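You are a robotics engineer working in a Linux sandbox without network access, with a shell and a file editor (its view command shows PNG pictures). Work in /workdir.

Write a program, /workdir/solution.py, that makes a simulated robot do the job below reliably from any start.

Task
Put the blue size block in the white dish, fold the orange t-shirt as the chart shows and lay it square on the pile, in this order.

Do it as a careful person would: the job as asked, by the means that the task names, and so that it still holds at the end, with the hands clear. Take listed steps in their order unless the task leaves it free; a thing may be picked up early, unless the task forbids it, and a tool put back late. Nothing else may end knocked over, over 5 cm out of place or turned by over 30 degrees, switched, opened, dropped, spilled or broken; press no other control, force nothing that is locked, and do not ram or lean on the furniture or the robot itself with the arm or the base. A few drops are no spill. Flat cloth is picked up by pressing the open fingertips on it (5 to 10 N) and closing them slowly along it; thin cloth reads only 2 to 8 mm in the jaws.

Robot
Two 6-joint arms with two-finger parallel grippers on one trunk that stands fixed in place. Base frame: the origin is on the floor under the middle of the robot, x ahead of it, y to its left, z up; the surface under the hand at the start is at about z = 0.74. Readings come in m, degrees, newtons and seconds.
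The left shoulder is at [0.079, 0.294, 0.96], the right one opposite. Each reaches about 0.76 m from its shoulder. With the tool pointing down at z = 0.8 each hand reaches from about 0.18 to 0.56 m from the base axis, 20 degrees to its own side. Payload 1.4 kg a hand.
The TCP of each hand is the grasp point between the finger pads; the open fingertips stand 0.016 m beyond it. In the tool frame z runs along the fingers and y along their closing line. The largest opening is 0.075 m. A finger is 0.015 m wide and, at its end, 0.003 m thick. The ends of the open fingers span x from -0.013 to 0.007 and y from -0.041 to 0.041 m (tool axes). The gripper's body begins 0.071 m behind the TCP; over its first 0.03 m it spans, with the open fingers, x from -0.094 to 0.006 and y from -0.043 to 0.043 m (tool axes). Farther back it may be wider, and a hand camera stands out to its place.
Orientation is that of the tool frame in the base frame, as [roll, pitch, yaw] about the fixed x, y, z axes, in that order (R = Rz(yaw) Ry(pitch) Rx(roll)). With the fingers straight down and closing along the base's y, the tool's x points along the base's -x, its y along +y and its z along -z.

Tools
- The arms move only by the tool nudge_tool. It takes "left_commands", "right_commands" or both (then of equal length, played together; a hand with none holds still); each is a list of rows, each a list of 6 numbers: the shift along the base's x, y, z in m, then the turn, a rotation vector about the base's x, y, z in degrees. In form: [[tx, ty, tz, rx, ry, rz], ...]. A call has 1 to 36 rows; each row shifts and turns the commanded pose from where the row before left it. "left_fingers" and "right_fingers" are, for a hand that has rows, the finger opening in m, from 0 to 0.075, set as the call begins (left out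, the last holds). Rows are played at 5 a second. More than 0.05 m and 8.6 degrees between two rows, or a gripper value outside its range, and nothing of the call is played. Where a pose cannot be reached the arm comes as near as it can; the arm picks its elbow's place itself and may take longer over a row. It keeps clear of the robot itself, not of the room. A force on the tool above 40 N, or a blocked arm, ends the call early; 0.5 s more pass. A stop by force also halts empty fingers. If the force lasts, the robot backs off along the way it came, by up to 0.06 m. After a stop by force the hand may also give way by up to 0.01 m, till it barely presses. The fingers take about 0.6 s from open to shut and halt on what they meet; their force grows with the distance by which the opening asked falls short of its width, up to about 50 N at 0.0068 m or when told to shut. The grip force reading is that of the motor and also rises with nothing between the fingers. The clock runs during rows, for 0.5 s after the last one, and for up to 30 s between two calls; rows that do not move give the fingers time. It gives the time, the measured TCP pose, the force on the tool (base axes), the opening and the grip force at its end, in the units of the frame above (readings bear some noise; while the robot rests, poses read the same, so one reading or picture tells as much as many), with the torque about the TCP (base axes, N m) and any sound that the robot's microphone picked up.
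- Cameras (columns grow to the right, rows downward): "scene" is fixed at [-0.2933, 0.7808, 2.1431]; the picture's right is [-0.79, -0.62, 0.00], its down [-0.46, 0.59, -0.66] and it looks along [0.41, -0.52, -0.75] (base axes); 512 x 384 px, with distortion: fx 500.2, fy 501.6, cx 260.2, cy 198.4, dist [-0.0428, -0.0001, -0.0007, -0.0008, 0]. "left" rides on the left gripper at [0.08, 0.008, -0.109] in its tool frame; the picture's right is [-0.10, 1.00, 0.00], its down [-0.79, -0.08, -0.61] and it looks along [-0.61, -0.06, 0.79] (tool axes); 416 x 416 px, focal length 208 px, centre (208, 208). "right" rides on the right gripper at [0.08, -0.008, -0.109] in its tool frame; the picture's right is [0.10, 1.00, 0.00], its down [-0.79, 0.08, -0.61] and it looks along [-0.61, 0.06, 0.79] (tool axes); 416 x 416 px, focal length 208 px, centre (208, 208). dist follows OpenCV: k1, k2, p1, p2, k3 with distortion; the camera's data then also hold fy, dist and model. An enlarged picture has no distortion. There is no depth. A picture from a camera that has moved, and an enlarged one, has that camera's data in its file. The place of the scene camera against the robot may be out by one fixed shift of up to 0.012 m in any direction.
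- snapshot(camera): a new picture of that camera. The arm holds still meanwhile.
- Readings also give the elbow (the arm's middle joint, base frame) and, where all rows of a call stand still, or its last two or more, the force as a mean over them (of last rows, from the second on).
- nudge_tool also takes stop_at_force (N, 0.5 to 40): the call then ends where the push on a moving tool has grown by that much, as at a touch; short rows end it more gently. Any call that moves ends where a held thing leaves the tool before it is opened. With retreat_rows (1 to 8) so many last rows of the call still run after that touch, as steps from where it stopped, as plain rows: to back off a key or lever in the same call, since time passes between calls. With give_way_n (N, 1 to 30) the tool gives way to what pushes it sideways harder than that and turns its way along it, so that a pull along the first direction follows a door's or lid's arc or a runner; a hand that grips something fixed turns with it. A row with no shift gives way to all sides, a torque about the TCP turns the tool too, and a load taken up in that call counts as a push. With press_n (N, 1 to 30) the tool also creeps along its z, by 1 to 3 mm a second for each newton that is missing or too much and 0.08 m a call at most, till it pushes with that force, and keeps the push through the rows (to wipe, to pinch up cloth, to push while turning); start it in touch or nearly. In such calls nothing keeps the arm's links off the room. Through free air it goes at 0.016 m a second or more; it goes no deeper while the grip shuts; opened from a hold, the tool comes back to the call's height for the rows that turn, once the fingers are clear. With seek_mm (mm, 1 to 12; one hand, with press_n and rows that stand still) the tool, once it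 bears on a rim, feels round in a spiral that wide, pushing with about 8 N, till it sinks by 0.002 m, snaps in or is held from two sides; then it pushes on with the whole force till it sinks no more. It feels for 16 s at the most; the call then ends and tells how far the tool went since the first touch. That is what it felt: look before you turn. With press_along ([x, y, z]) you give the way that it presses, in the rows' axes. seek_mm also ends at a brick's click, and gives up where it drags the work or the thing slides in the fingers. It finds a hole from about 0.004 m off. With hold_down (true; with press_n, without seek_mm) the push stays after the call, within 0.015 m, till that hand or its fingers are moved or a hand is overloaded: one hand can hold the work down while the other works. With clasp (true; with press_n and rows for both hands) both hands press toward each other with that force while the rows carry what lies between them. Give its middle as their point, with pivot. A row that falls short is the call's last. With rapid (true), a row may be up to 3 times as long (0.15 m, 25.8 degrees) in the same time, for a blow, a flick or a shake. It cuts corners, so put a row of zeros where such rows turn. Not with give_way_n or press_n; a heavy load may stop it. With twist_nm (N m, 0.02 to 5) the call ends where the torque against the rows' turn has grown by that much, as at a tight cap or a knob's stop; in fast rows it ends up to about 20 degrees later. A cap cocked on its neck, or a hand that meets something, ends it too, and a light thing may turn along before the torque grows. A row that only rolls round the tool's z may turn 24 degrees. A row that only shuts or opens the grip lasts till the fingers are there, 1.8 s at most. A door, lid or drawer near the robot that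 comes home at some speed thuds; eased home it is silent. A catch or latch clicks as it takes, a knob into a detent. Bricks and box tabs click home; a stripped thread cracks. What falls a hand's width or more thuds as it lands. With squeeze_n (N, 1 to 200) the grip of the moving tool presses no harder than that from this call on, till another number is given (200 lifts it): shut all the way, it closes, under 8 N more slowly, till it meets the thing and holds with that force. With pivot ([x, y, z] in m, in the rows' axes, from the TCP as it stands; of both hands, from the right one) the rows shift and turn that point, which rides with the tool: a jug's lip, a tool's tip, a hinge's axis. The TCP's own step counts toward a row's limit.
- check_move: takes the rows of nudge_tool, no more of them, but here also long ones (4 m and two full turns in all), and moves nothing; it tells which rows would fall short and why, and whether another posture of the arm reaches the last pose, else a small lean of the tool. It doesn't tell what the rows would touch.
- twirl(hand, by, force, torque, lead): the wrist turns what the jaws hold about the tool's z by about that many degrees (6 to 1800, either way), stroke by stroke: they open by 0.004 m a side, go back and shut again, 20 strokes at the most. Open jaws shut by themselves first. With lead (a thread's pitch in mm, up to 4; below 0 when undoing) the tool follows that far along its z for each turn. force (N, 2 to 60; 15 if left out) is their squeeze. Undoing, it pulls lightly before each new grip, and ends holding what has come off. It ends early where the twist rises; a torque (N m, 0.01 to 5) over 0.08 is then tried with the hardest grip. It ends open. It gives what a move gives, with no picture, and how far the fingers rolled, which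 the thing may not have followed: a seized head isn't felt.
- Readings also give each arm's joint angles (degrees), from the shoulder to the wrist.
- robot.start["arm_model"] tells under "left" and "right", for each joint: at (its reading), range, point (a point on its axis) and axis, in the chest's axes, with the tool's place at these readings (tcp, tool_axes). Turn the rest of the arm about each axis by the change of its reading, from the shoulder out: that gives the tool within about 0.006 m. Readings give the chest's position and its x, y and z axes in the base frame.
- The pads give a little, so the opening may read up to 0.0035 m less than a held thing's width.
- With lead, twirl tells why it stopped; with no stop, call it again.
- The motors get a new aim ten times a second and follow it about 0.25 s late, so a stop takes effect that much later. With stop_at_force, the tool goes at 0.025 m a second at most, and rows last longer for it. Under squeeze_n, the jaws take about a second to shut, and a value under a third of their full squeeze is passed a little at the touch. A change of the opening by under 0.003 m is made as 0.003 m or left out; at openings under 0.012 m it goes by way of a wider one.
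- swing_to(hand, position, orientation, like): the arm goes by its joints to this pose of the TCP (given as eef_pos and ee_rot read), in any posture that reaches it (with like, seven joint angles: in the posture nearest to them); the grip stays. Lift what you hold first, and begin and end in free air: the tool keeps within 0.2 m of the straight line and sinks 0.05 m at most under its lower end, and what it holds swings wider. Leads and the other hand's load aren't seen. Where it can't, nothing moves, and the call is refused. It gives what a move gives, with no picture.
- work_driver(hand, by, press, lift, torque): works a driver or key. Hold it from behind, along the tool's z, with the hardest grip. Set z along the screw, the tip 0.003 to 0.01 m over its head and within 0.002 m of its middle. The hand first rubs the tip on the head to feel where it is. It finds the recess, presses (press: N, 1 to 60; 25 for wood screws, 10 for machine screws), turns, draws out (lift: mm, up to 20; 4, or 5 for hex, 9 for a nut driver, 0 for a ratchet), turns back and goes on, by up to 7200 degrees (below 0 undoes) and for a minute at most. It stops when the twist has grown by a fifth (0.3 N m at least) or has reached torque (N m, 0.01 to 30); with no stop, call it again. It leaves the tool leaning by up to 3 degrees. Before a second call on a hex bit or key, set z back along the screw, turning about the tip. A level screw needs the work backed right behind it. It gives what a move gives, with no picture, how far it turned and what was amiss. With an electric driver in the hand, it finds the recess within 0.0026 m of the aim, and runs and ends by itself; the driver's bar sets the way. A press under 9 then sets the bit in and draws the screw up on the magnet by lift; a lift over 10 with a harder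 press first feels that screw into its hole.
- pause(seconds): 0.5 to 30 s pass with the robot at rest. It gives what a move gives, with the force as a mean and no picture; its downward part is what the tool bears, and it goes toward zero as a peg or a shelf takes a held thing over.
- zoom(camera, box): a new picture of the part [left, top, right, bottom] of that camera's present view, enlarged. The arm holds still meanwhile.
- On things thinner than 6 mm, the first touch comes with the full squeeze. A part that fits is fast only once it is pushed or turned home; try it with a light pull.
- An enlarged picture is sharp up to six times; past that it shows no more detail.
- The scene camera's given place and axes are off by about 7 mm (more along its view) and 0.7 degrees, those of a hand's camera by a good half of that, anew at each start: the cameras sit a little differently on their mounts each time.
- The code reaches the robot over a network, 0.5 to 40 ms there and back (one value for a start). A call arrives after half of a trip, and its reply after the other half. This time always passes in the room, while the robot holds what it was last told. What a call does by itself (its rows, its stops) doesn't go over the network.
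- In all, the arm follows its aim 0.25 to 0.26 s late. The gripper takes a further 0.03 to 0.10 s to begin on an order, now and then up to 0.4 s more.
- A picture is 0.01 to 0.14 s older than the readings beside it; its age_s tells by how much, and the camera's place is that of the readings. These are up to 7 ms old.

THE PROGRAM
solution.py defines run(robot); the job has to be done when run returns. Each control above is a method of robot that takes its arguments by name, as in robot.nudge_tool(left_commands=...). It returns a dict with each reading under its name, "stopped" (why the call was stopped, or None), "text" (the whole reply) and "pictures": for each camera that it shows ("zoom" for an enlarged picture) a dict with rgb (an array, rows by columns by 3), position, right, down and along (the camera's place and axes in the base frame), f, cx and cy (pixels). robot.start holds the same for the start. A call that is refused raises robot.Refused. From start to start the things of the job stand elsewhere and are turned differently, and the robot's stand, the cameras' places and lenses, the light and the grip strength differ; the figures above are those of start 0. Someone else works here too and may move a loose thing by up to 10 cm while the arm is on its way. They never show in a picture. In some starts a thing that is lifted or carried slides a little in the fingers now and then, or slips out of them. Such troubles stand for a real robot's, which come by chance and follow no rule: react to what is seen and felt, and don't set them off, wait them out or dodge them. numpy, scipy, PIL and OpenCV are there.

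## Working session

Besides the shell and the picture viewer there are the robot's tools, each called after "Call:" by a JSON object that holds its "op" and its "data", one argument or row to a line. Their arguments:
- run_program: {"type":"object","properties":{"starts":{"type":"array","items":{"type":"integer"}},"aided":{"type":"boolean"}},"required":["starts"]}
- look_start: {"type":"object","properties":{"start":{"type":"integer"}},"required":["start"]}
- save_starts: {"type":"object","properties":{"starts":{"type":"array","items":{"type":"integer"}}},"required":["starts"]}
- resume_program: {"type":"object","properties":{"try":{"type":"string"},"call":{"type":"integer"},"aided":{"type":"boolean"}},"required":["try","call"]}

Start 0 reads:
time: 0.0
left_eef_pos: [0.339, 0.2039, 0.9721]
left_ee_rot: [179.9, 0.1, -179.9]
left_wrist_force: [-1.0, -0.5, -0.4]
left_wrist_torque: [-0.02, 0.01, -0.02]
left_finger_gap: 0.075
left_grip_force: 0.0
left_joint angles: [16.6, 14.2, 0.0, 90.3, 75.4, 90.1, 16.7]
left_elbow: [0.1409, 0.2761, 1.216]
right_eef_pos: [0.3161, -0.1096, 0.972]
right_ee_rot: [-179.9, 0.2, -179.9]
right_wrist_force: [-0.3, -0.3, 0.2]
right_wrist_torque: [0.03, -0.03, -0.01]
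right_finger_gap: 0.075
right_grip_force: 0.1
right_joint angles: [32.5, 18.2, 0.0, 85.2, 76.4, 90.2, 32.4]
right_elbow: [0.1471, -0.245, 1.2111]
chest position: [0.0001, -0.0001, 0.96]
chest axes: [[1.0, 0.0004, 0.0], [-0.0004, 1.0, 0.0], [0.0, 0.0, 1.0]]
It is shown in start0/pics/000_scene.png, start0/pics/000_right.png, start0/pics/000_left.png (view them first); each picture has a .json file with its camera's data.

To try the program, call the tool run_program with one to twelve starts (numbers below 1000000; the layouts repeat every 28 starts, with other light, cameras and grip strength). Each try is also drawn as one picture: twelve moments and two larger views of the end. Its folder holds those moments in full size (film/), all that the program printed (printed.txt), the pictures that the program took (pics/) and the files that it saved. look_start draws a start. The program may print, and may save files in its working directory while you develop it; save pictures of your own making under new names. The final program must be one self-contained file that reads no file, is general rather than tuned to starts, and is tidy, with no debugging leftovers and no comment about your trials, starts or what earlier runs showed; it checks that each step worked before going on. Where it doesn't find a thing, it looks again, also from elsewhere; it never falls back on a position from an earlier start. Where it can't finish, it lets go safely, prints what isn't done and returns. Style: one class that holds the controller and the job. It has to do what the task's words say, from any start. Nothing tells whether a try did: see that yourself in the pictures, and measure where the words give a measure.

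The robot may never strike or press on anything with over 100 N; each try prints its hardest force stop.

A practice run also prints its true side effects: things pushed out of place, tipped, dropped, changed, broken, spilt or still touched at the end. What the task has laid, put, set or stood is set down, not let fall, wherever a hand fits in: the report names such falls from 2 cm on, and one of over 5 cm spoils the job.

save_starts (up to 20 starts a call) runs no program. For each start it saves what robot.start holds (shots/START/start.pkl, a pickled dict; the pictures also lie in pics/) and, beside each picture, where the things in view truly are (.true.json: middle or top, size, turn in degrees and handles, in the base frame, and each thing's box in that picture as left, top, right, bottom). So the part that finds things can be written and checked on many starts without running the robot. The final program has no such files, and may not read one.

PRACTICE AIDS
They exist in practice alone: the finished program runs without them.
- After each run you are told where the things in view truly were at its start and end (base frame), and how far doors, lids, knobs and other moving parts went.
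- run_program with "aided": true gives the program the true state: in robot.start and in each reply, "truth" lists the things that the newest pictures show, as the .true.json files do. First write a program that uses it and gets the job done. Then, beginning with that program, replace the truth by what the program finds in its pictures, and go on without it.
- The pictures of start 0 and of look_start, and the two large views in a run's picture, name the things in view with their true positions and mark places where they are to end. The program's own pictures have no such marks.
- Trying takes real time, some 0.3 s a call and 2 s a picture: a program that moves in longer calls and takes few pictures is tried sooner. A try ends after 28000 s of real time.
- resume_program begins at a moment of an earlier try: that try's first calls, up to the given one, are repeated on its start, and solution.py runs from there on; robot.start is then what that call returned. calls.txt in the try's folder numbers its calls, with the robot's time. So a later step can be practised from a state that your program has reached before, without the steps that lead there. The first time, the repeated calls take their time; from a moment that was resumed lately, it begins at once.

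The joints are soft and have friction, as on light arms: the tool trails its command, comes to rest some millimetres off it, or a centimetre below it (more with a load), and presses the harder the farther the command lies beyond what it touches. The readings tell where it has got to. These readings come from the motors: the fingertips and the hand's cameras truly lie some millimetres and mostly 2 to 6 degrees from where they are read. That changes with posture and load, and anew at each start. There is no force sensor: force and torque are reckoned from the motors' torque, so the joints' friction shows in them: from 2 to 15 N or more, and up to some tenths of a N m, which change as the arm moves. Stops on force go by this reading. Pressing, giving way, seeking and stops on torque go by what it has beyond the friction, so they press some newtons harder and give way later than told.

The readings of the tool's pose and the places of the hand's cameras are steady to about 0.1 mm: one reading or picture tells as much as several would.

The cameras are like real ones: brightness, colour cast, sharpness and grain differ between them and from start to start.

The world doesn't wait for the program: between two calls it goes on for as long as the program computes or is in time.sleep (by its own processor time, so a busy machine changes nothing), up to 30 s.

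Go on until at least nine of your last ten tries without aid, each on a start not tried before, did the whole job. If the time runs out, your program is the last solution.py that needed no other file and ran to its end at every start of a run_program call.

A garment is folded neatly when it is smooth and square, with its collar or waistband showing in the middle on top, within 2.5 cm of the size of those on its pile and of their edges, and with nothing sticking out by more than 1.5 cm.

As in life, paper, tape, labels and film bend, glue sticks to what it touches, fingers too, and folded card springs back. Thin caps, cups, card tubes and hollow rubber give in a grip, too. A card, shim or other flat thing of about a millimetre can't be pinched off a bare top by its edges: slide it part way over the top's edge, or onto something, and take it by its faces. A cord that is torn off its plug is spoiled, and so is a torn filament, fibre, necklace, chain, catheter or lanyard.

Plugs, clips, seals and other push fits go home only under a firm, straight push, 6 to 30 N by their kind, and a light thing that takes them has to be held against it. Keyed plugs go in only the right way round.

```bash
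cd /workdir; ls -laR . | head -50; cat start0/pics/*.json; nproc; free -g; python3 -c "import sys, numpy, scipy, cv2, PIL; print(sys.version, numpy.__version__, scipy.__version__, cv2.__version__)"
```

```text
.:
total 16
drwxr-xr-x  4 agent agent 4096 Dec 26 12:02 .
drwxr-xr-x 22 root  root  4096 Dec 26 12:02 ..
drwxr-xr-x  2 agent agent 4096 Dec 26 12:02 pics
drwxr-xr-x  3 agent agent 4096 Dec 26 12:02 start0

./pics:
total 8
drwxr-xr-x 2 agent agent 4096 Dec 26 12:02 .
drwxr-xr-x 4 agent agent 4096 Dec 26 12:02 ..

./start0:
total 12
drwxr-xr-x 3 agent agent 4096 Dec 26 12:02 .
drwxr-xr-x 4 agent agent 4096 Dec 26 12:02 ..
drwxr-xr-x 2 agent agent 4096 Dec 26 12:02 pics

./start0/pics:
total 744
drwxr-xr-x 2 agent agent   4096 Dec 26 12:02 .
drwxr-xr-x 3 agent agent   4096 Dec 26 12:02 ..
-rw-r--r-- 1 agent agent    198 Jan  1  1970 000_left.json
-rw-r--r-- 1 agent agent 244072 Jan  1  1970 000_left.png
-rw-r--r-- 1 agent agent    197 Jan  1  1970 000_right.json
-rw-r--r-- 1 agent agent 209439 Jan  1  1970 000_right.png
-rw-r--r-- 1 agent agent    280 Jan  1  1970 000_scene.json
-rw-r--r-- 1 agent agent 279461 Jan  1  1970 000_scene.png
{"position": [0.2591, 0.2116, 1.0804], "right": [0.0947, 0.9955, 0.0011], "down": [0.7864, -0.0755, 0.613], "along": [0.6104, -0.0572, -0.7901], "f": 207.7, "cx": 208.0, "cy": 208.0, "age_s": 0.114}{"position": [0.233, -0.1165, 1.0813], "right": [-0.1005, 0.9949, -0.003], "down": [0.7844, 0.0811, 0.6149], "along": [0.612, 0.0594, -0.7886], "f": 207.7, "cx": 208.0, "cy": 208.0, "age_s": 0.104}{"position": [-0.2933, 0.7808, 2.1431], "right": [-0.7852, -0.6193, 0.0], "down": [-0.4638, 0.588, -0.6627], "along": [0.4104, -0.5203, -0.7489], "f": 500.2, "cx": 260.2, "cy": 198.4, "fy": 501.6, "dist": [-0.0428, -0.0001, -0.0007, -0.0008, 0], "model":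 "radial", "age_s": 0.114}2
               total        used        free      shared  buff/cache   available
Mem:               3           0           3           0           0           3
Swap:              0           0           0
3.13.15 (main, Aug  5 2026, 12:25:43) [GCC 15.3.0] 2.3.5 1.16.1 4.12.0
```

View /workdir/start0/pics/000_scene.png

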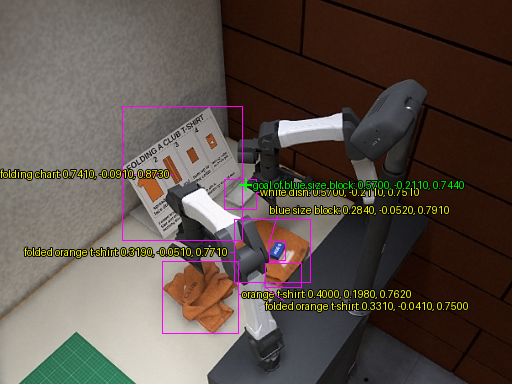

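View /workdir/start0/pics/000_left.png

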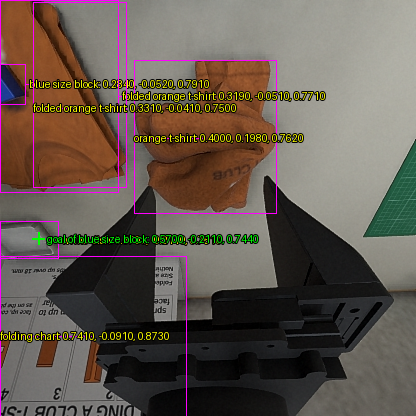

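View /workdir/start0/pics/000_right.png

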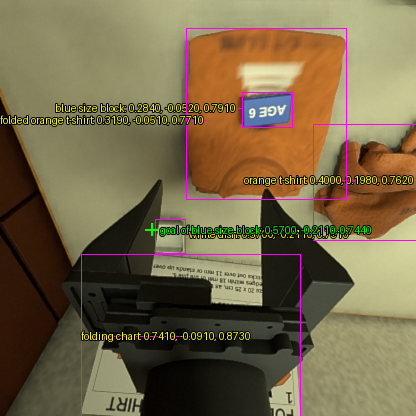

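Call:
{"op": "save_starts", "data": {
  "starts": [0,1,2,3,4,5,6,7,8,9,10,11,12,13,14,15,16,17,18,19]
}}

```text
shots/0: start.pkl, pics/000_scene.true.json, pics/000_right.true.json, pics/000_left.true.json
shots/1: start.pkl, pics/000_scene.true.json, pics/000_right.true.json, pics/000_left.true.json
shots/2: start.pkl, pics/000_scene.true.json, pics/000_right.true.json, pics/000_left.true.json
shots/3: start.pkl, pics/000_scene.true.json, pics/000_right.true.json, pics/000_left.true.json
shots/4: start.pkl, pics/000_scene.true.json, pics/000_right.true.json, pics/000_left.true.json
shots/5: start.pkl, pics/000_scene.true.json, pics/000_right.true.json, pics/000_left.true.json
shots/6: start.pkl, pics/000_scene.true.json, pics/000_right.true.json, pics/000_left.true.json
shots/7: start.pkl, pics/000_scene.true.json, pics/000_right.true.json, pics/000_left.true.json
shots/8: start.pkl, pics/000_scene.true.json, pics/000_right.true.json, pics/000_left.true.json
shots/9: start.pkl, pics/000_scene.true.json, pics/000_right.true.json, pics/000_left.true.json
shots/10: start.pkl, pics/000_scene.true.json, pics/000_right.true.json, pics/000_left.true.json
shots/11: start.pkl, pics/000_scene.true.json, pics/000_right.true.json, pics/000_left.true.json
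shots/12: start.pkl, pics/000_scene.true.json, pics/000_right.true.json, pics/000_left.true.json
shots/13: start.pkl, pics/000_scene.true.json, pics/000_right.true.json, pics/000_left.true.json
shots/14: start.pkl, pics/000_scene.true.json, pics/000_right.true.json, pics/000_left.true.json
shots/15: start.pkl, pics/000_scene.true.json, pics/000_right.true.json, pics/000_left.true.json
shots/16: start.pkl, pics/000_scene.true.json, pics/000_right.true.json, pics/000_left.true.json
shots/17: start.pkl, pics/000_scene.true.json, pics/000_right.true.json, pics/000_left.true.json
shots/18: start.pkl, pics/000_scene.true.json, pics/000_right.true.json, pics/000_left.true.json
shots/19: start.pkl, pics/000_scene.true.json, pics/000_right.true.json, pics/000_left.true.json
```

```bash
cd /workdir; cat > solution.py <<'EOF'
import numpy as np
def run(robot):
    print({k:(v if k not in('pictures',) else list(v)) for k,v in robot.start.items()})
    r=robot.zoom(camera="scene", box=[115,100,255,245])
    print(r['text'])
    r=robot.zoom(camera="scene", box=[150,200,330,345])
    print([m for m in dir(robot)])
EOF
```

```text
(no output)
```

Call:
{"op": "run_program", "data": {
  "starts": [0],
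  "aided": true
}}

```text
start 0: the program ran to its end; ended at 0 s after 2 calls; force stops 0; side effects: none; picture: runs/002_start0/film.png
truly, at the start (base frame, m): blue size block middle [0.284, -0.052, 0.791], turned -78.0 degrees; white dish top [0.57, -0.211, 0.744], turned -86.0 degrees; orange t-shirt middle [0.4, 0.198, 0.762], its own corners (two of the hem, then the upper outer ends) [[0.355, 0.185, 0.746], [0.371, 0.196, 0.741], [0.457, 0.143, 0.741], [0.287, 0.295, 0.743]], the middle of its top edge [0.463, 0.262, 0.742], 21% lying open; folded orange t-shirt middle [0.319, -0.051, 0.771], turned -83.0 degrees; folded orange t-shirt middle [0.331, -0.041, 0.75], turned -85.0 degrees; white dish middle [0.57, -0.211, 0.751], turned -86.0 degrees; folding chart middle [0.741, -0.091, 0.873], turned -92.0 degrees
truly, at the end (base frame, m): blue size block middle [0.284, -0.052, 0.791], turned -78.0 degrees; white dish top [0.57, -0.211, 0.744], turned -86.0 degrees; orange t-shirt middle [0.4, 0.198, 0.762], its own corners (two of the hem, then the upper outer ends) [[0.355, 0.185, 0.746], [0.371, 0.196, 0.741], [0.457, 0.143, 0.741], [0.287, 0.295, 0.743]], the middle of its top edge [0.463, 0.262, 0.742], 21% lying open; folded orange t-shirt middle [0.319, -0.051, 0.771], turned -83.0 degrees; folded orange t-shirt middle [0.331, -0.041, 0.75], turned -85.0 degrees; white dish middle [0.57, -0.211, 0.751], turned -86.0 degrees; folding chart middle [0.741, -0.091, 0.873], turned -92.0 degrees
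4, 0.021], 'yaw': -83.0, 'tilt': 0, 'foot_top_z': [0.761, 0.781]}, {'name': 'folded orange t-shirt', 'centre': [0.331, -0.041, 0.75], 'size': [0.215, 0.244, 0.021], 'yaw': -85.0, 'tilt': 0, 'foot_top_z': [0.738, 0.762]}, {'name': 'white dish', 'centre': [0.57, -0.211, 0.751], 'size': [0.12, 0.085, 0.022], 'yaw': -86.0, 'tilt': 0, 'foot_top_z': [0.74, 0.762]}, {'name': 'folding chart', 'centre': [0.741, -0.091, 0.873], 'size': [0.42, 0.193, 0.265], 'yaw': -92.0, 'tilt': 0, 'foot_top_z': [0.74, 1.005]}], 'pictures': ['scene', 'right', 'left'], 'arm_model': {'left': {'at': [16.64, 14.23, 0.0, 90.33, 75.41, 90.14, 16.74], 'range': [[-148.0, 173.0], [-88.0, 118.0], [0.0, 0.0], [2.0, 175.0], [-88.0, 88.0], [2.0, 178.0], [-118.0, 118.0]], 'point': [[0.06, 0.3, -0.0409], [0.0792, 0.2943, 0.0], [0.0792, 0.2943, 0.0], [0.1414, 0.2757, 0.2559], [0.383, 0.2035, 0.2524], [0.4209, 0.1922, 0.1784], [0.3831, 0.2035, 0.1431]], 'axis': [[0.0, 0.0, -1.0], [0.2863, 0.9581, 0.0], [0.0, 0.0, 0.0], [0.2863, 0.9581, 0.0], [0.2863, 0.9581, 0.0], [0.9581, -0.2863, 0.0006], [-0.0012, -0.0021, 1.0]], 'slides': [False, False, False, False, False, False, False], 'tcp': [0.3393, 0.2038, 0.012], 'tool_axes': [[-1.0, -0.0018, -0.0012], [-0.0018, 1.0, 0.0021], [0.0012, 0.0021, -1.0]]}, 'right': {'at': [32.48, 18.23, 0.0, 85.18, 76.44, 90.2, 32.35], 'range': [[-148.0, 173.0], [-88.0, 118.0], [0.0, 0.0], [2.0, 175.0], [-88.0, 88.0], [2.0, 178.0], [-118.0, 118.0]], 'point': [[0.06, -0.3, -0.0409], [0.0769, -0.2892, 0.0], [0.0769, -0.2892, 0.0], [0.1465, -0.2449, 0.2508], [0.3593, -0.1095, 0.2523], [0.3928, -0.0882, 0.1784], [0.3596, -0.1094, 0.143]], 'axis': [[0.0, 0.0, 1.0], [-0.5369, 0.8436, 0.0], [0.0, 0.0, 0.0], [-0.5369, 0.8436, 0.0], [-0.5369, 0.8436, 0.0], [-0.8436, -0.5369, -0.0025], [0.004, -0.0017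, -1.0]], 'slides': [False, False, False, False, False, False, False], 'tcp': [0.3162, -0.1098, 0.0118], 'tool_axes': [[-1.0, -0.0022, -0.004], [-0.0022, 1.0, -0.0017], [0.004, -0.0017, -1.0]]}}}
2.65 times; it has an f, cx and cy of its own
['Refused', '__class__', '__delattr__', '__dict__', '__dir__', '__doc__', '__eq__', '__firstlineno__', '__format__', '__ge__', '__getattr__', '__getattribute__', '__getstate__', '__gt__', '__hash__', '__init__', '__init_subclass__', '__le__', '__lt__', '__module__', '__ne__', '__new__', '__reduce__', '__reduce_ex__', '__repr__', '__setattr__', '__sizeof__', '__static_attributes__', '__str__', '__subclasshook__', '__weakref__', '_answer', '_n', 'start']
```

```bash
cd /workdir; ls -R runs | head -40; cat runs/002_start0/printed.txt | head -c 5000; echo; cat shots/0/pics/000_scene.true.json
```

```text
runs:
002_start0

runs/002_start0:
calls.txt
film
film.png
pics
printed.txt
solution.py

runs/002_start0/film:
00_0s.png
01_0s.png
02_0s.png
03_0s.png
04_0s.png
05_0s.png
06_0s.png
07_0s.png
08_0s.png
09_0s.png
10_0s.png
11_0s.png

runs/002_start0/pics:
000_left.json
000_left.png
000_right.json
000_right.png
000_scene.json
000_scene.png
001_zoom.json
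001_zoom.png
002_zoom.json
002_zoom.png
{'stopped': None, 'text': 'time: 0.0\nleft_eef_pos: [0.339, 0.2039, 0.9721]\nleft_ee_rot: [179.9, 0.1, -179.9]\nleft_wrist_force: [-1.0, -0.5, -0.4]\nleft_wrist_torque: [-0.02, 0.01, -0.02]\nleft_finger_gap: 0.075\nleft_grip_force: 0.0\nleft_joint angles: [16.6, 14.2, 0.0, 90.3, 75.4, 90.1, 16.7]\nleft_elbow: [0.1409, 0.2761, 1.216]\nright_eef_pos: [0.3161, -0.1096, 0.972]\nright_ee_rot: [-179.9, 0.2, -179.9]\nright_wrist_force: [-0.3, -0.3, 0.2]\nright_wrist_torque: [0.03, -0.03, -0.01]\nright_finger_gap: 0.075\nright_grip_force: 0.1\nright_joint angles: [32.5, 18.2, 0.0, 85.2, 76.4, 90.2, 32.4]\nright_elbow: [0.1471, -0.245, 1.2111]\nchest position: [0.0001, -0.0001, 0.96]\nchest axes: [[1.0, 0.0004, 0.0], [-0.0004, 1.0, 0.0], [0.0, 0.0, 1.0]]', 'time': 0.0, 'left_eef_pos': [0.339, 0.2039, 0.9721], 'left_ee_rot': [179.9, 0.1, -179.9], 'left_wrist_force': [-1.0, -0.5, -0.4], 'left_wrist_torque': [-0.02, 0.01, -0.02], 'left_finger_gap': 0.075, 'left_grip_force': 0.0, 'left_joint angles': [16.6, 14.2, 0.0, 90.3, 75.4, 90.1, 16.7], 'left_elbow': [0.1409, 0.2761, 1.216], 'right_eef_pos': [0.3161, -0.1096, 0.972], 'right_ee_rot': [-179.9, 0.2, -179.9], 'right_wrist_force': [-0.3, -0.3, 0.2], 'right_wrist_torque': [0.03, -0.03, -0.01], 'right_finger_gap': 0.075, 'right_grip_force': 0.1, 'right_joint angles': [32.5, 18.2, 0.0, 85.2, 76.4, 90.2, 32.4], 'right_elbow': [0.1471, -0.245, 1.2111], 'chest position': [0.0001, -0.0001, 0.96], 'chest axes': [[1.0, 0.0004, 0.0], [-0.0004, 1.0, 0.0], [0.0, 0.0, 1.0]], 'truth': [{'name': 'blue size block', 'centre': [0.284, -0.052, 0.791], 'size': [0.06, 0.034, 0.02], 'yaw': -78.0, 'tilt': 0, 'foot_top_z': [0.781, 0.801]}, {'name': 'white dish', 'top': [0.57, -0.211, 0.744], 'size': [0.11, 0.076], 'yaw':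 -86.0}, {'name': 'orange t-shirt', 'centre': [0.4, 0.198, 0.762], 'corners': [[0.32, 0.108, 0.755], [0.464, 0.105, 0.747], [0.512, 0.273, 0.742], [0.276, 0.29, 0.744]], 'top_z': 0.807, 'own_corners': [[0.355, 0.185, 0.746], [0.371, 0.196, 0.741], [0.457, 0.143, 0.741], [0.287, 0.295, 0.743]], 'lies_open': 0.21, 'neck': [0.463, 0.262, 0.742]}, {'name': 'folded orange t-shirt', 'centre': [0.319, -0.051, 0.771], 'size': [0.215, 0.244, 0.021], 'yaw': -83.0, 'tilt': 0, 'foot_top_z': [0.761, 0.781]}, {'name': 'folded orange t-shirt', 'centre': [0.331, -0.041, 0.75], 'size': [0.215, 0.244, 0.021], 'yaw': -85.0, 'tilt': 0, 'foot_top_z': [0.738, 0.762]}, {'name': 'white dish', 'centre': [0.57, -0.211, 0.751], 'size': [0.12, 0.085, 0.022], 'yaw': -86.0, 'tilt': 0, 'foot_top_z': [0.74, 0.762]}, {'name': 'folding chart', 'centre': [0.741, -0.091, 0.873], 'size': [0.42, 0.193, 0.265], 'yaw': -92.0, 'tilt': 0, 'foot_top_z': [0.74, 1.005]}], 'pictures': ['scene', 'right', 'left'], 'arm_model': {'left': {'at': [16.64, 14.23, 0.0, 90.33, 75.41, 90.14, 16.74], 'range': [[-148.0, 173.0], [-88.0, 118.0], [0.0, 0.0], [2.0, 175.0], [-88.0, 88.0], [2.0, 178.0], [-118.0, 118.0]], 'point': [[0.06, 0.3, -0.0409], [0.0792, 0.2943, 0.0], [0.0792, 0.2943, 0.0], [0.1414, 0.2757, 0.2559], [0.383, 0.2035, 0.2524], [0.4209, 0.1922, 0.1784], [0.3831, 0.2035, 0.1431]], 'axis': [[0.0, 0.0, -1.0], [0.2863, 0.9581, 0.0], [0.0, 0.0, 0.0], [0.2863, 0.9581, 0.0], [0.2863, 0.9581, 0.0], [0.9581, -0.2863, 0.0006], [-0.0012, -0.0021, 1.0]], 'slides': [False, False, False, False, False, False, False], 'tcp': [0.3393, 0.2038, 0.012], 'tool_axes': [[-1.0, -0.0018, -0.0012], [-0.0018, 1.0, 0.0021], [0.0012, 0.0021, -1.0]]}, 'right': {'at': [32.48, 18.23, 0.0, 85.18, 76.44, 90.2, 32.35], 'range': [[-148.0, 173.0], [-88.0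, 118.0], [0.0, 0.0], [2.0, 175.0], [-88.0, 88.0], [2.0, 178.0], [-118.0, 118.0]], 'point': [[0.06, -0.3, -0.0409], [0.0769, -0.2892, 0.0], [0.0769, -0.2892, 0.0], [0.1465, -0.2449, 0.2508], [0.3593, -0.1095, 0.2523], [0.3928, -0.0882, 0.1784], [0.3596, -0.1094, 0.143]], 'axis': [[0.0, 0.0, 1.0], [-0.5369, 0.8436, 0.0], [0.0, 0.0, 0.0], [-0.5369, 0.8436, 0.0], [-0.5369, 0.8436, 0.0], [-0.8436, -0.5369, -0.0025], [0.004, -0.0017, -1.0]], 'slides': [False, False, False, False, False, False, False], 'tcp': [0.3162, -0.1098, 0.0118], 'tool_axes': [[-1.0, -0.0022, -0.004], [-0.0022, 1.0, -0.0017], [0.004, -0.0017, -1.0]]}}}
2.65 times; it has an f, cx and cy of its own
['Refused', '__class__', '__delattr__', '__dict__', '__dir__', '__doc__', '__eq__', '__firstlineno__', '__format__', '__ge__', '__getattr__', '__getattribute__', '__getstate__', '__gt__', '__hash__', '__init__', '__init_subclass__', '__le__', '__lt__', '__module__', '__ne__', '__new__', '__reduce__', '__reduce_ex__', '__repr__', '__setattr__', '__sizeof__', '__static_attributes__', '__str__', '__subclasshook__', '__weakref__', '_answer', '_n', 'start']

{"time_s": 0.0, "things": [{"name": "blue size block", "centre": [0.284, -0.052, 0.791], "size": [0.06, 0.034, 0.02], "yaw": -78.0, "tilt": 0, "foot_top_z": [0.781, 0.801], "box": [269, 241, 285, 260]}, {"name": "white dish", "top": [0.57, -0.211, 0.744], "size": [0.11, 0.076], "yaw": -86.0}, {"name": "orange t-shirt", "centre": [0.4, 0.198, 0.762], "corners": [[0.32, 0.108, 0.755], [0.464, 0.105, 0.747], [0.512, 0.273, 0.742], [0.276, 0.29, 0.744]], "top_z": 0.807, "own_corners": [[0.355, 0.185, 0.746], [0.371, 0.196, 0.741], [0.457, 0.143, 0.741], [0.287, 0.295, 0.743]], "lies_open": 0.21, "neck": [0.463, 0.262, 0.742], "box": [162, 261, 238, 333]}, {"name": "folded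 orange t-shirt", "centre": [0.319, -0.051, 0.771], "size": [0.215, 0.244, 0.021], "yaw": -83.0, "tilt": 0, "foot_top_z": [0.761, 0.781], "box": [234, 219, 310, 282]}, {"name": "folded orange t-shirt", "centre": [0.331, -0.041, 0.75], "size": [0.215, 0.244, 0.021], "yaw": -85.0, "tilt": 0, "foot_top_z": [0.738, 0.762], "box": [265, 263, 301, 287]}, {"name": "white dish", "centre": [0.57, -0.211, 0.751], "size": [0.12, 0.085, 0.022], "yaw": -86.0, "tilt": 0, "foot_top_z": [0.74, 0.762], "box": [224, 179, 256, 209]}, {"name": "folding chart", "centre": [0.741, -0.091, 0.873], "size": [0.42, 0.193, 0.265], "yaw": -92.0, "tilt": 0, "foot_top_z": [0.74, 1.005], "box": [122, 106, 242, 240]}]}
```

View /workdir/runs/002_start0/pics/001_zoom.png

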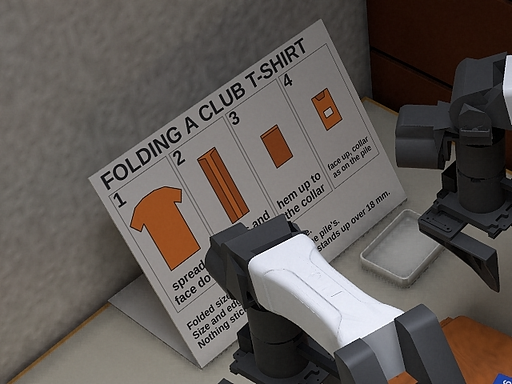

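View /workdir/runs/002_start0/film.png

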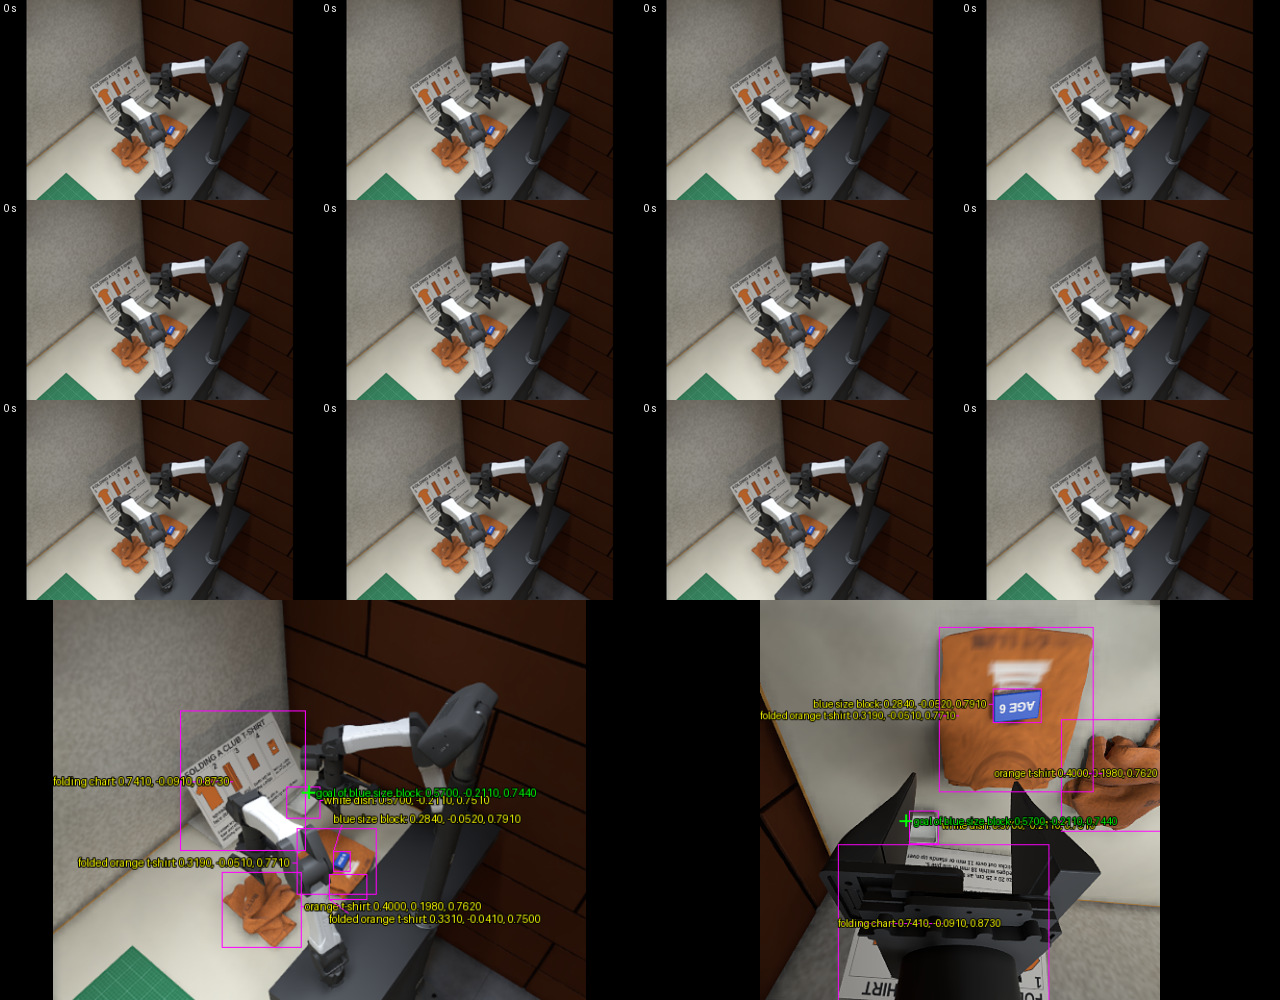

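```bash
cd /workdir; cat > mont.py <<'EOF'
import sys, cv2, numpy as np
def mont(ims, cols, out, w=None):
    if w: ims=[cv2.resize(i,(w,int(i.shape[0]*w/i.shape[1])),interpolation=cv2.INTER_AREA) for i in ims]
    H=max(i.shape[0] for i in ims); W=max(i.shape[1] for i in ims)
    rows=(len(ims)+cols-1)//cols
    M=np.zeros((rows*H,cols*W,3),np.uint8)
    for k,i in enumerate(ims):
        M[k//cols*H:k//cols*H+i.shape[0],k%cols*W:k%cols*W+i.shape[1]]=i
    cv2.imwrite(out,M)
if __name__=='__main__':
    out,cols,w=sys.argv[1],int(sys.argv[2]),int(sys.argv[3])
    mont([cv2.imread(f) for f in sys.argv[4:]],cols,out,w or None)
EOF
mkdir -p v; python3 - <<'EOF'
import pickle,cv2,json
from mont import mont
ims=[]
for s in range(20):
    d=pickle.load(open(f'shots/{s}/start.pkl','rb'))
    im=d['pictures']['scene']['rgb'][:,:,::-1].copy()
    cv2.putText(im,str(s),(5,25),0,0.9,(0,255,255),2)
    ims.append(im)
    T={}
    for c in ('scene','left','right'):
        for t in json.load(open(f'shots/{s}/pics/000_{c}.true.json'))['things']:
            T[(t['name'],str(t.get('centre')))]=t
    print(s,d['pictures']['scene']['position'],round(d['pictures']['scene']['f']),d['left_eef_pos'],d['right_eef_pos'])
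    print('   ', '; '.join(f"{t['name'][:12]} {t.get('centre')} {t.get('yaw',t.get('lies_open'))} {t.get('size','') if 'fold' in t['name'] else ''}" for t in T.values() if 'centre' in t))
mont(ims[:12],4,'v/a.png',480)
mont(ims[12:],4,'v/b.png',480)
EOF
```

```text
0 [-0.2933  0.7808  2.1431] 500 [0.339, 0.2039, 0.9721] [0.3161, -0.1096, 0.972]
    blue size bl [0.284, -0.052, 0.791] -78.0 ; orange t-shi [0.4, 0.198, 0.762] 0.21 ; folded orang [0.319, -0.051, 0.771] -83.0 [0.215, 0.244, 0.021]; folded orang [0.331, -0.041, 0.75] -85.0 [0.215, 0.244, 0.021]; white dish [0.57, -0.211, 0.751] -86.0 ; folding char [0.741, -0.091, 0.873] -92.0 [0.42, 0.193, 0.265]
1 [-0.1969  0.8448  2.1445] 500 [0.3421, 0.1964, 0.9721] [0.2631, -0.0729, 0.9722]
    blue size bl [0.288, -0.155, 0.791] -68.0 ; orange t-shi [0.417, 0.228, 0.762] 0.21 ; folded orang [0.322, -0.149, 0.771] -73.0 [0.215, 0.244, 0.021]; folded orang [0.331, -0.136, 0.75] -76.0 [0.215, 0.244, 0.021]; white dish [0.55, -0.18, 0.751] -90.0 
2 [0.351  0.5974 1.4803] 500 [0.3005, 0.1453, 0.9727] [0.3174, -0.1031, 0.9717]
    blue size bl [0.42, -0.168, 0.791] -93.0 ; orange t-shi [0.589, 0.2, 0.762] 0.21 ; folded orang [0.454, -0.176, 0.771] -97.0 [0.215, 0.244, 0.021]; folded orang [0.463, -0.18, 0.75] -100.0 [0.215, 0.244, 0.021]; white dish [0.694, -0.183, 0.751] -83.0 
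3 [-0.1328  0.795   2.1913] 500 [0.3308, 0.2139, 0.9723] [0.3067, -0.1297, 0.9721]
    blue size bl [0.323, -0.114, 0.791] -70.0 ; orange t-shi [0.353, 0.189, 0.762] 0.21 ; folded orang [0.357, -0.109, 0.771] -75.0 [0.215, 0.244, 0.021]; folded orang [0.367, -0.096, 0.75] -78.0 [0.215, 0.244, 0.021]; white dish [0.587, -0.16, 0.751] -79.0 
4 [0.2477 0.5892 1.356 ] 500 [0.317, 0.1092, 0.9716] [0.3392, -0.1998, 0.9718]
    blue size bl [0.293, -0.258, 0.791] -72.0 ; orange t-shi [0.365, 0.081, 0.762] 0.21 ; folded orang [0.327, -0.253, 0.771] -77.0 [0.215, 0.244, 0.021]; folded orang [0.338, -0.24, 0.75] -79.0 [0.215, 0.244, 0.021]; white dish [0.56, -0.222, 0.751] -91.0 ; folding char [0.733, -0.221, 0.873] -93.0 [0.42, 0.193, 0.265]
5 [0.1822 0.6925 1.3231] 500 [0.2844, 0.1768, 1.0229] [0.265, -0.0657, 0.9719]
    blue size bl [0.279, -0.148, 0.791] -89.0 ; orange t-shi [0.307, 0.169, 0.762] 0.21 ; folded orang [0.313, -0.154, 0.771] -94.0 [0.215, 0.244, 0.021]; folded orang [0.323, -0.154, 0.75] -96.0 [0.215, 0.244, 0.021]; white dish [0.54, -0.167, 0.751] -98.0 
6 [0.0084 0.8448 1.623 ] 500 [0.3056, 0.1357, 1.0096] [0.2641, -0.0732, 1.0217]
    blue size bl [0.356, -0.117, 0.791] -87.0 ; orange t-shi [0.477, 0.188, 0.762] 0.21 ; folded orang [0.39, -0.121, 0.771] -92.0 [0.215, 0.244, 0.021]; folded orang [0.399, -0.12, 0.75] -95.0 [0.215, 0.244, 0.021]
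7 [0.2347 0.536  1.4107] 500 [0.3169, 0.1091, 0.9718] [0.2953, -0.1523, 1.023]
    blue size bl [0.348, -0.192, 0.791] -85.0 ; orange t-shi [0.416, 0.055, 0.762] 0.21 ; folded orang [0.383, -0.195, 0.771] -90.0 [0.215, 0.244, 0.021]; folded orang [0.392, -0.191, 0.75] -92.0 [0.215, 0.244, 0.021]
8 [0.1937 0.6047 1.4162] 500 [0.2933, 0.1598, 1.0034] [0.3088, -0.1294, 0.9723]
    blue size bl [0.314, -0.212, 0.791] -95.0 ; orange t-shi [0.48, 0.174, 0.762] 0.21 ; folded orang [0.348, -0.222, 0.771] -100.0 [0.215, 0.244, 0.021]; folded orang [0.357, -0.226, 0.75] -103.0 [0.215, 0.244, 0.021]; white dish [0.596, -0.114, 0.751] -90.0 
9 [-0.6379  1.2609  2.1164] 500 [0.2576, 0.0882, 1.0067] [0.2959, -0.1546, 0.9719]
    blue size bl [0.365, -0.237, 0.791] -83.0 ; orange t-shi [0.509, 0.139, 0.762] 0.21 ; folded orang [0.399, -0.239, 0.771] -88.0 [0.215, 0.244, 0.021]; folded orang [0.408, -0.234, 0.75] -91.0 [0.215, 0.244, 0.021]; white dish [0.626, -0.211, 0.751] -81.0 
10 [-0.3683  0.7302  2.1045] 500 [0.3023, 0.1442, 1.0062] [0.2577, -0.094, 1.0146]
    blue size bl [0.336, -0.214, 0.791] -98.0 ; orange t-shi [0.438, 0.18, 0.762] 0.21 ; folded orang [0.369, -0.225, 0.771] -103.0 [0.215, 0.244, 0.021]; folded orang [0.378, -0.228, 0.75] -106.0 [0.215, 0.244, 0.021]; white dish [0.598, -0.186, 0.751] -90.0 
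11 [-0.0458  0.7656  2.1981] 500 [0.3196, 0.0963, 0.9722] [0.2536, -0.0986, 1.0253]
    blue size bl [0.346, -0.208, 0.791] -54.0 ; orange t-shi [0.44, 0.139, 0.762] 0.21 ; folded orang [0.378, -0.193, 0.771] -59.0 [0.215, 0.244, 0.021]; folded orang [0.383, -0.184, 0.75] -61.0 [0.215, 0.244, 0.021]
12 [-0.1466  0.7947  2.1908] 500 [0.3127, 0.1149, 0.9723] [0.3042, -0.1368, 0.9718]
    blue size bl [0.275, -0.171, 0.791] -87.0 ; orange t-shi [0.327, 0.162, 0.762] 0.21 ; folded orang [0.31, -0.176, 0.771] -92.0 [0.215, 0.244, 0.021]; folded orang [0.319, -0.175, 0.75] -95.0 [0.215, 0.244, 0.021]; white dish [0.532, -0.239, 0.751] -92.0 ; folding char [0.727, -0.112, 0.873] -96.0 [0.42, 0.193, 0.265]
13 [0.1021 0.6576 1.1187] 500 [0.2669, 0.0499, 0.9732] [0.2898, -0.1652, 1.0114]
    blue size bl [0.273, -0.178, 0.791] -76.0 ; orange t-shi [0.404, 0.058, 0.762] 0.21 ; folded orang [0.308, -0.176, 0.771] -80.0 [0.215, 0.244, 0.021]; folded orang [0.319, -0.164, 0.75] -83.0 [0.215, 0.244, 0.021]; white dish [0.546, -0.32, 0.751] -111.0 
14 [0.1328 0.6029 1.3782] 500 [0.2969, 0.1554, 0.9724] [0.2997, -0.1478, 0.972]
    blue size bl [0.316, -0.182, 0.791] -73.0 ; orange t-shi [0.345, 0.167, 0.762] 0.21 ; folded orang [0.351, -0.178, 0.771] -77.0 [0.215, 0.244, 0.021]; folded orang [0.361, -0.165, 0.75] -80.0 [0.215, 0.244, 0.021]; white dish [0.6, -0.139, 0.751] -77.0 
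15 [0.0212 0.5153 1.858 ] 500 [0.2665, 0.0583, 0.973] [0.3241, -0.2258, 0.9722]
    blue size bl [0.344, -0.218, 0.791] -73.0 ; orange t-shi [0.347, 0.112, 0.762] 0.21 ; folded orang [0.378, -0.214, 0.771] -77.0 [0.215, 0.244, 0.021]; folded orang [0.389, -0.201, 0.75] -80.0 [0.215, 0.244, 0.021]; white dish [0.6, -0.28, 0.751] -90.0 
16 [ 0.2584 -0.3119  1.6609] 479 [0.3002, 0.1437, 0.9722] [0.2958, -0.155, 0.9716]
    blue size bl [0.326, -0.186, 0.791] -78.0 ; orange t-shi [0.436, 0.191, 0.762] 0.21 ; folded orang [0.361, -0.184, 0.771] -82.0 [0.215, 0.244, 0.021]; folded orang [0.373, -0.174, 0.75] -85.0 [0.215, 0.244, 0.021]; white dish [0.584, -0.154, 0.751] -94.0 
17 [0.1495 0.7054 1.1477] 500 [0.2652, 0.0633, 0.9731] [0.3329, -0.2128, 0.9944]
    blue size bl [0.333, -0.216, 0.791] -101.0 ; orange t-shi [0.348, 0.181, 0.762] 0.21 ; folded orang [0.365, -0.229, 0.771] -106.0 [0.215, 0.244, 0.021]; folded orang [0.375, -0.23, 0.75] -108.0 [0.215, 0.244, 0.021]; white dish [0.593, -0.245, 0.751] -91.0 
18 [0.176  0.6281 1.4281] 494 [0.3018, 0.14, 0.9944] [0.2625, -0.0718, 1.0034]
    blue size bl [0.427, -0.051, 0.791] -102.0 ; orange t-shi [0.532, 0.275, 0.762] 0.21 ; folded orang [0.459, -0.064, 0.771] -106.0 [0.215, 0.244, 0.021]; folded orang [0.469, -0.064, 0.75] -109.0 [0.215, 0.244, 0.021]
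19 [ 0.2604 -0.2713  1.7288] 460 [0.3142, 0.1091, 0.9726] [0.3009, -0.145, 0.9719]
    blue size bl [0.368, -0.236, 0.791] -72.0 ; orange t-shi [0.492, 0.221, 0.762] 0.21 ; folded orang [0.403, -0.232, 0.771] -77.0 [0.215, 0.244, 0.021]; folded orang [0.413, -0.219, 0.75] -79.0 [0.215, 0.244, 0.021]; white dish [0.637, -0.224, 0.751] -103.0 
```

View /workdir/v/a.png

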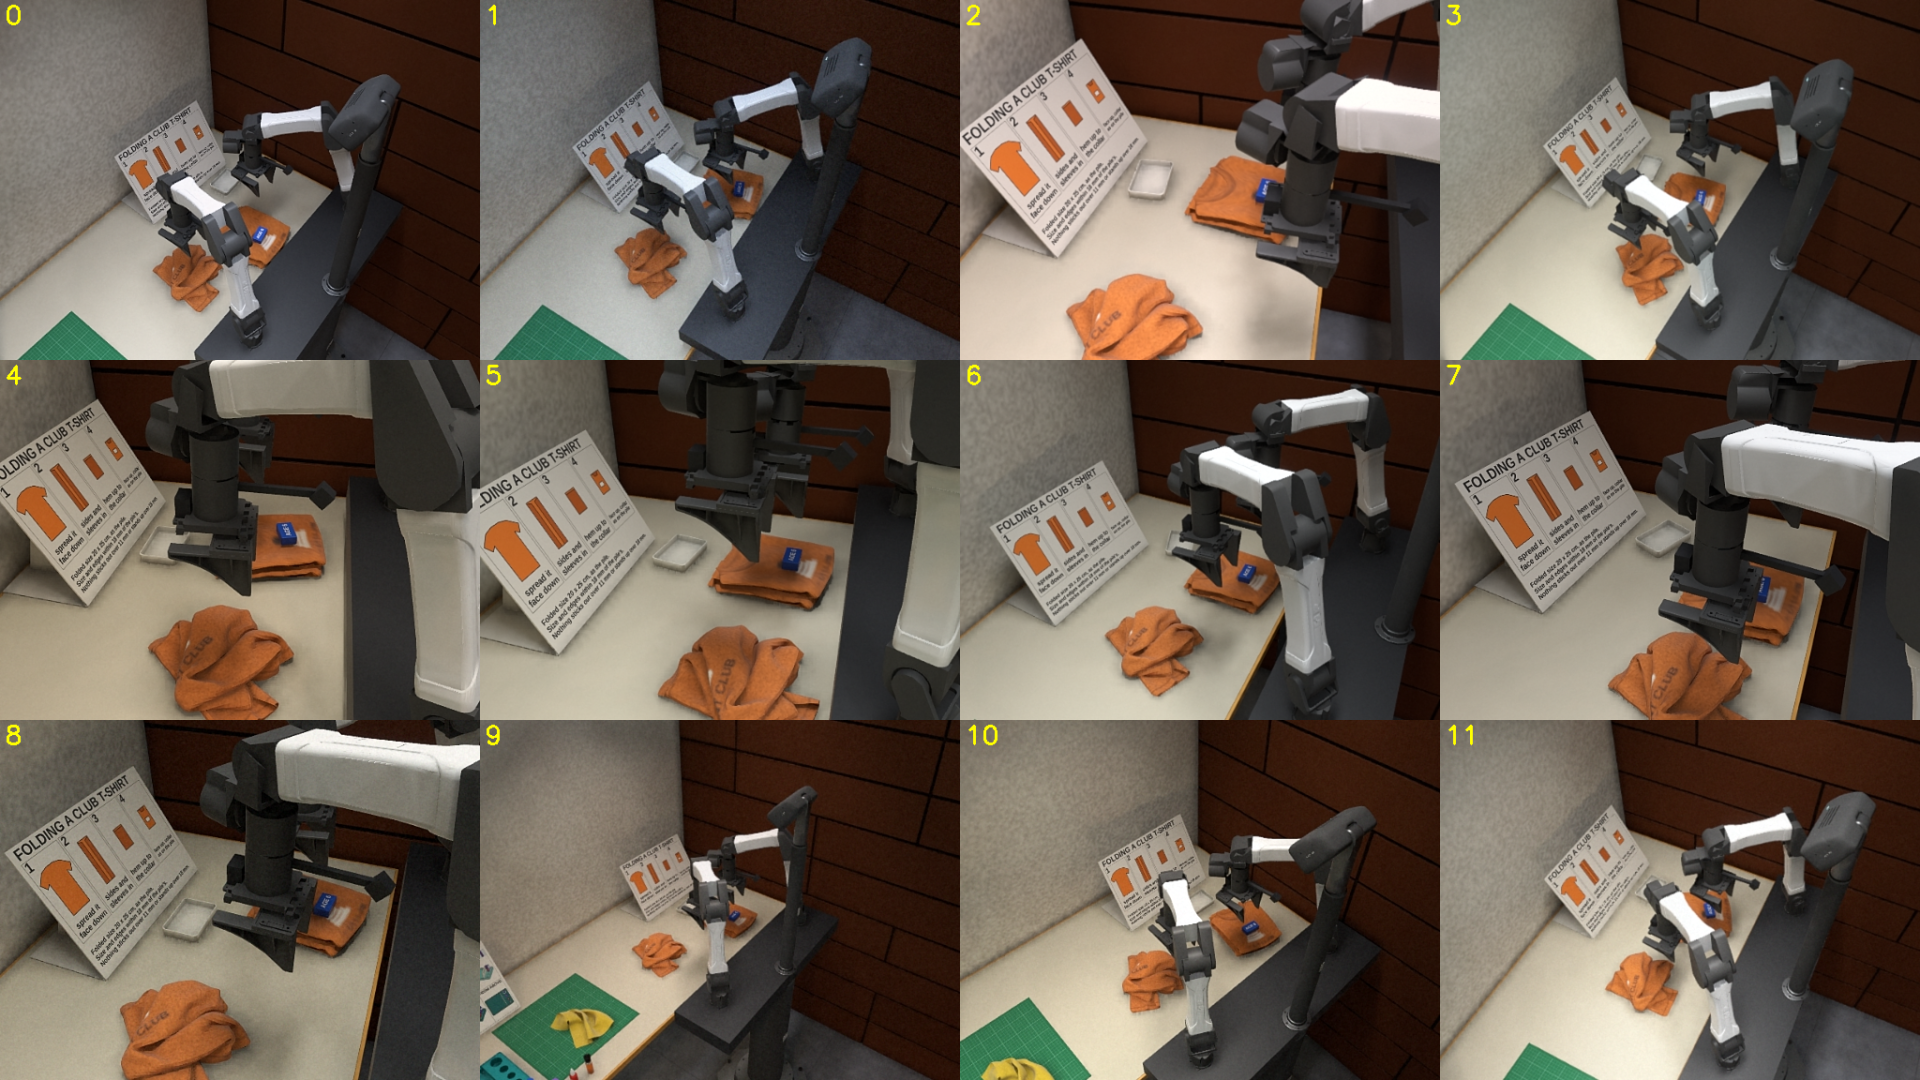

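View /workdir/v/b.png

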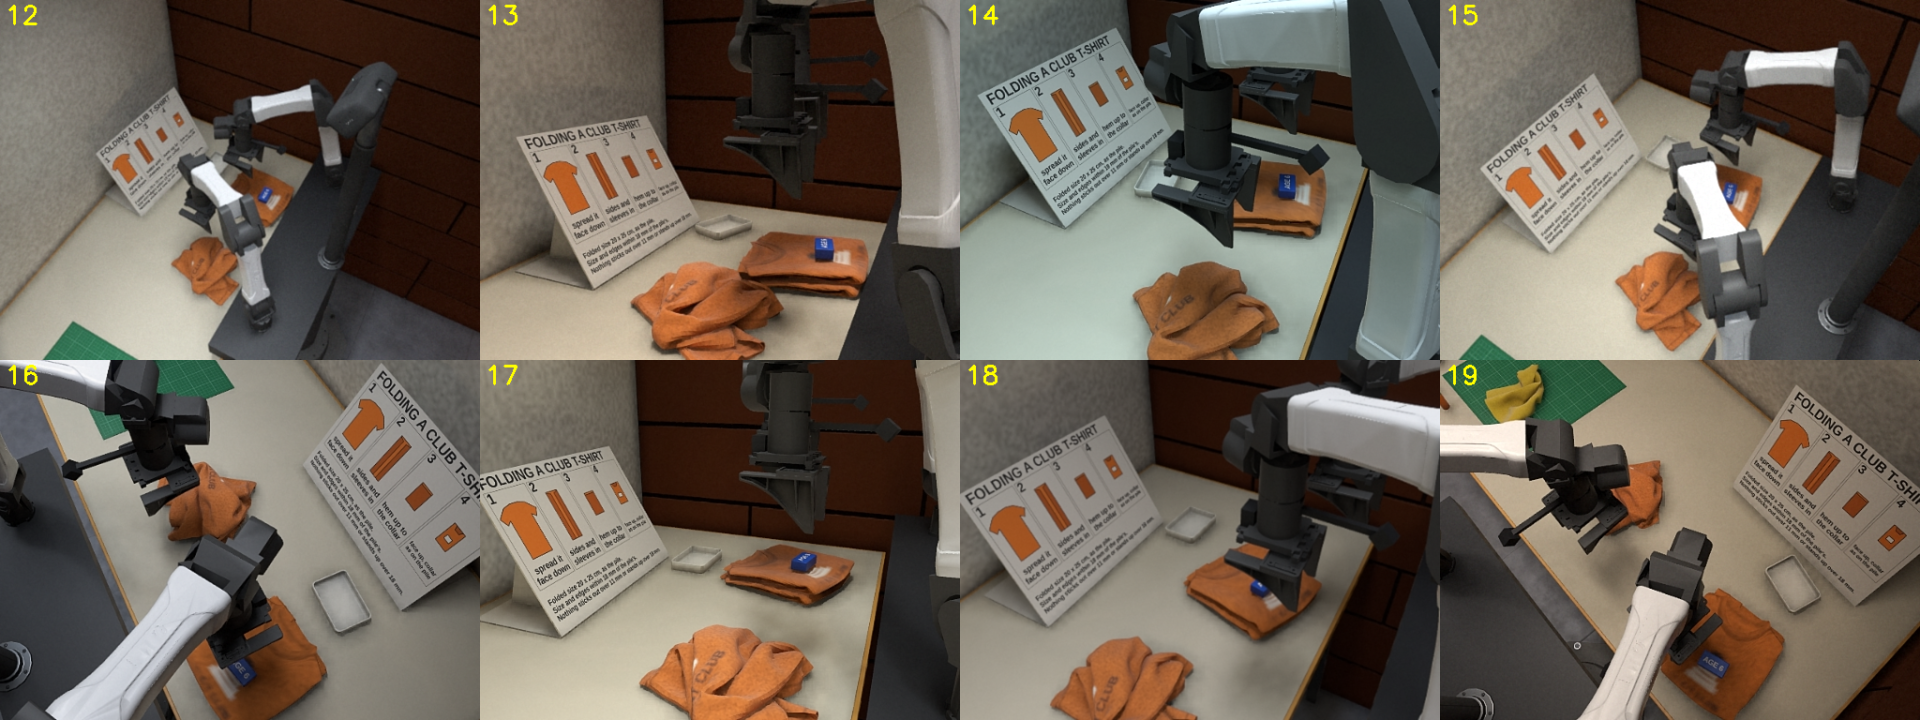

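```bash
cd /workdir; python3 - <<'EOF'
import pickle,cv2,json,numpy as np
from mont import mont
ims=[]
for s in range(20):
    d=pickle.load(open(f'shots/{s}/start.pkl','rb'))
    im=d['pictures']['left']['rgb'][:,:,::-1].copy()[::-1,::-1].copy()
    cv2.putText(im,str(s),(5,25),0,0.9,(0,255,255),2)
    ims.append(im)
    for c in ('scene','left','right'):
        ts=[t for t in json.load(open(f'shots/{s}/pics/000_{c}.true.json'))['things'] if t['name']=='orange t-shirt']
        if ts:
            t=ts[0];c0=np.array(t['centre'][:2]);P=np.array(t['own_corners']+[t['neck']])[:,:2]-c0
            print(s,np.round(np.hypot(*P.T),3),np.round(np.degrees(np.arctan2(P[:,1],P[:,0]))))
            break
mont(ims[:12],4,'v/a.png',400)
d=pickle.load(open(f'shots/14/start.pkl','rb'))
print(d['pictures']['left'].keys())
cv2.imwrite('v/b.png',cv2.resize(d['pictures']['scene']['rgb'][20:250,10:240,::-1],None,fx=3.5,fy=3.5,interpolation=cv2.INTER_CUBIC))
EOF
```

```text
0 [0.047 0.029 0.079 0.149 0.09 ] [-164. -176.  -44.  139.   45.]
1 [0.048 0.029 0.08  0.149 0.089] [-179.  170.  -60.  125.   30.]
2 [0.047 0.029 0.08  0.149 0.09 ] [160. 146. -80. 103.  10.]
3 [0.047 0.029 0.08  0.148 0.09 ] [168. 155. -73. 111.  16.]
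4 [0.047 0.029 0.08  0.149 0.09 ] [159. 146. -81. 103.   9.]
5 [0.048 0.029 0.08  0.149 0.089] [-170.  176.  -51.  133.   40.]
6 [0.047 0.029 0.08  0.148 0.089] [176. 164. -65. 120.  25.]
7 [0.047 0.029 0.08  0.148 0.089] [-178.  170.  -59.  125.   31.]
8 [0.047 0.029 0.08  0.148 0.089] [156. 145. -85.  99.   4.]
9 [0.047 0.029 0.08  0.148 0.089] [-173.  176.  -54.  130.   36.]
10 [0.047 0.029 0.08  0.148 0.09 ] [168. 155. -73. 110.  16.]
11 [0.047 0.028 0.08  0.149 0.09 ] [-159. -170.  -38.  145.   51.]
12 [0.047 0.029 0.08  0.149 0.089] [-173.  176.  -52.  132.   38.]
13 [0.048 0.029 0.08  0.148 0.089] [170. 158. -70. 113.  20.]
14 [0.047 0.03  0.08  0.149 0.089] [164. 152. -77. 107.  13.]
15 [0.047 0.029 0.08  0.148 0.089] [-178.  172.  -58.  126.   32.]
16 [0.048 0.03  0.08  0.148 0.089] [164. 152. -76. 108.  14.]
17 [0.047 0.029 0.081 0.148 0.089] [-178.  170.  -59.  126.   31.]
18 [0.048 0.029 0.08  0.148 0.089] [-158. -168.  -38.  146.   52.]
19 [0.048 0.029 0.08  0.149 0.09 ] [170. 158. -70. 114.  20.]
dict_keys(['position', 'right', 'down', 'along', 'f', 'cx', 'cy', 'age_s', 'rgb'])
```

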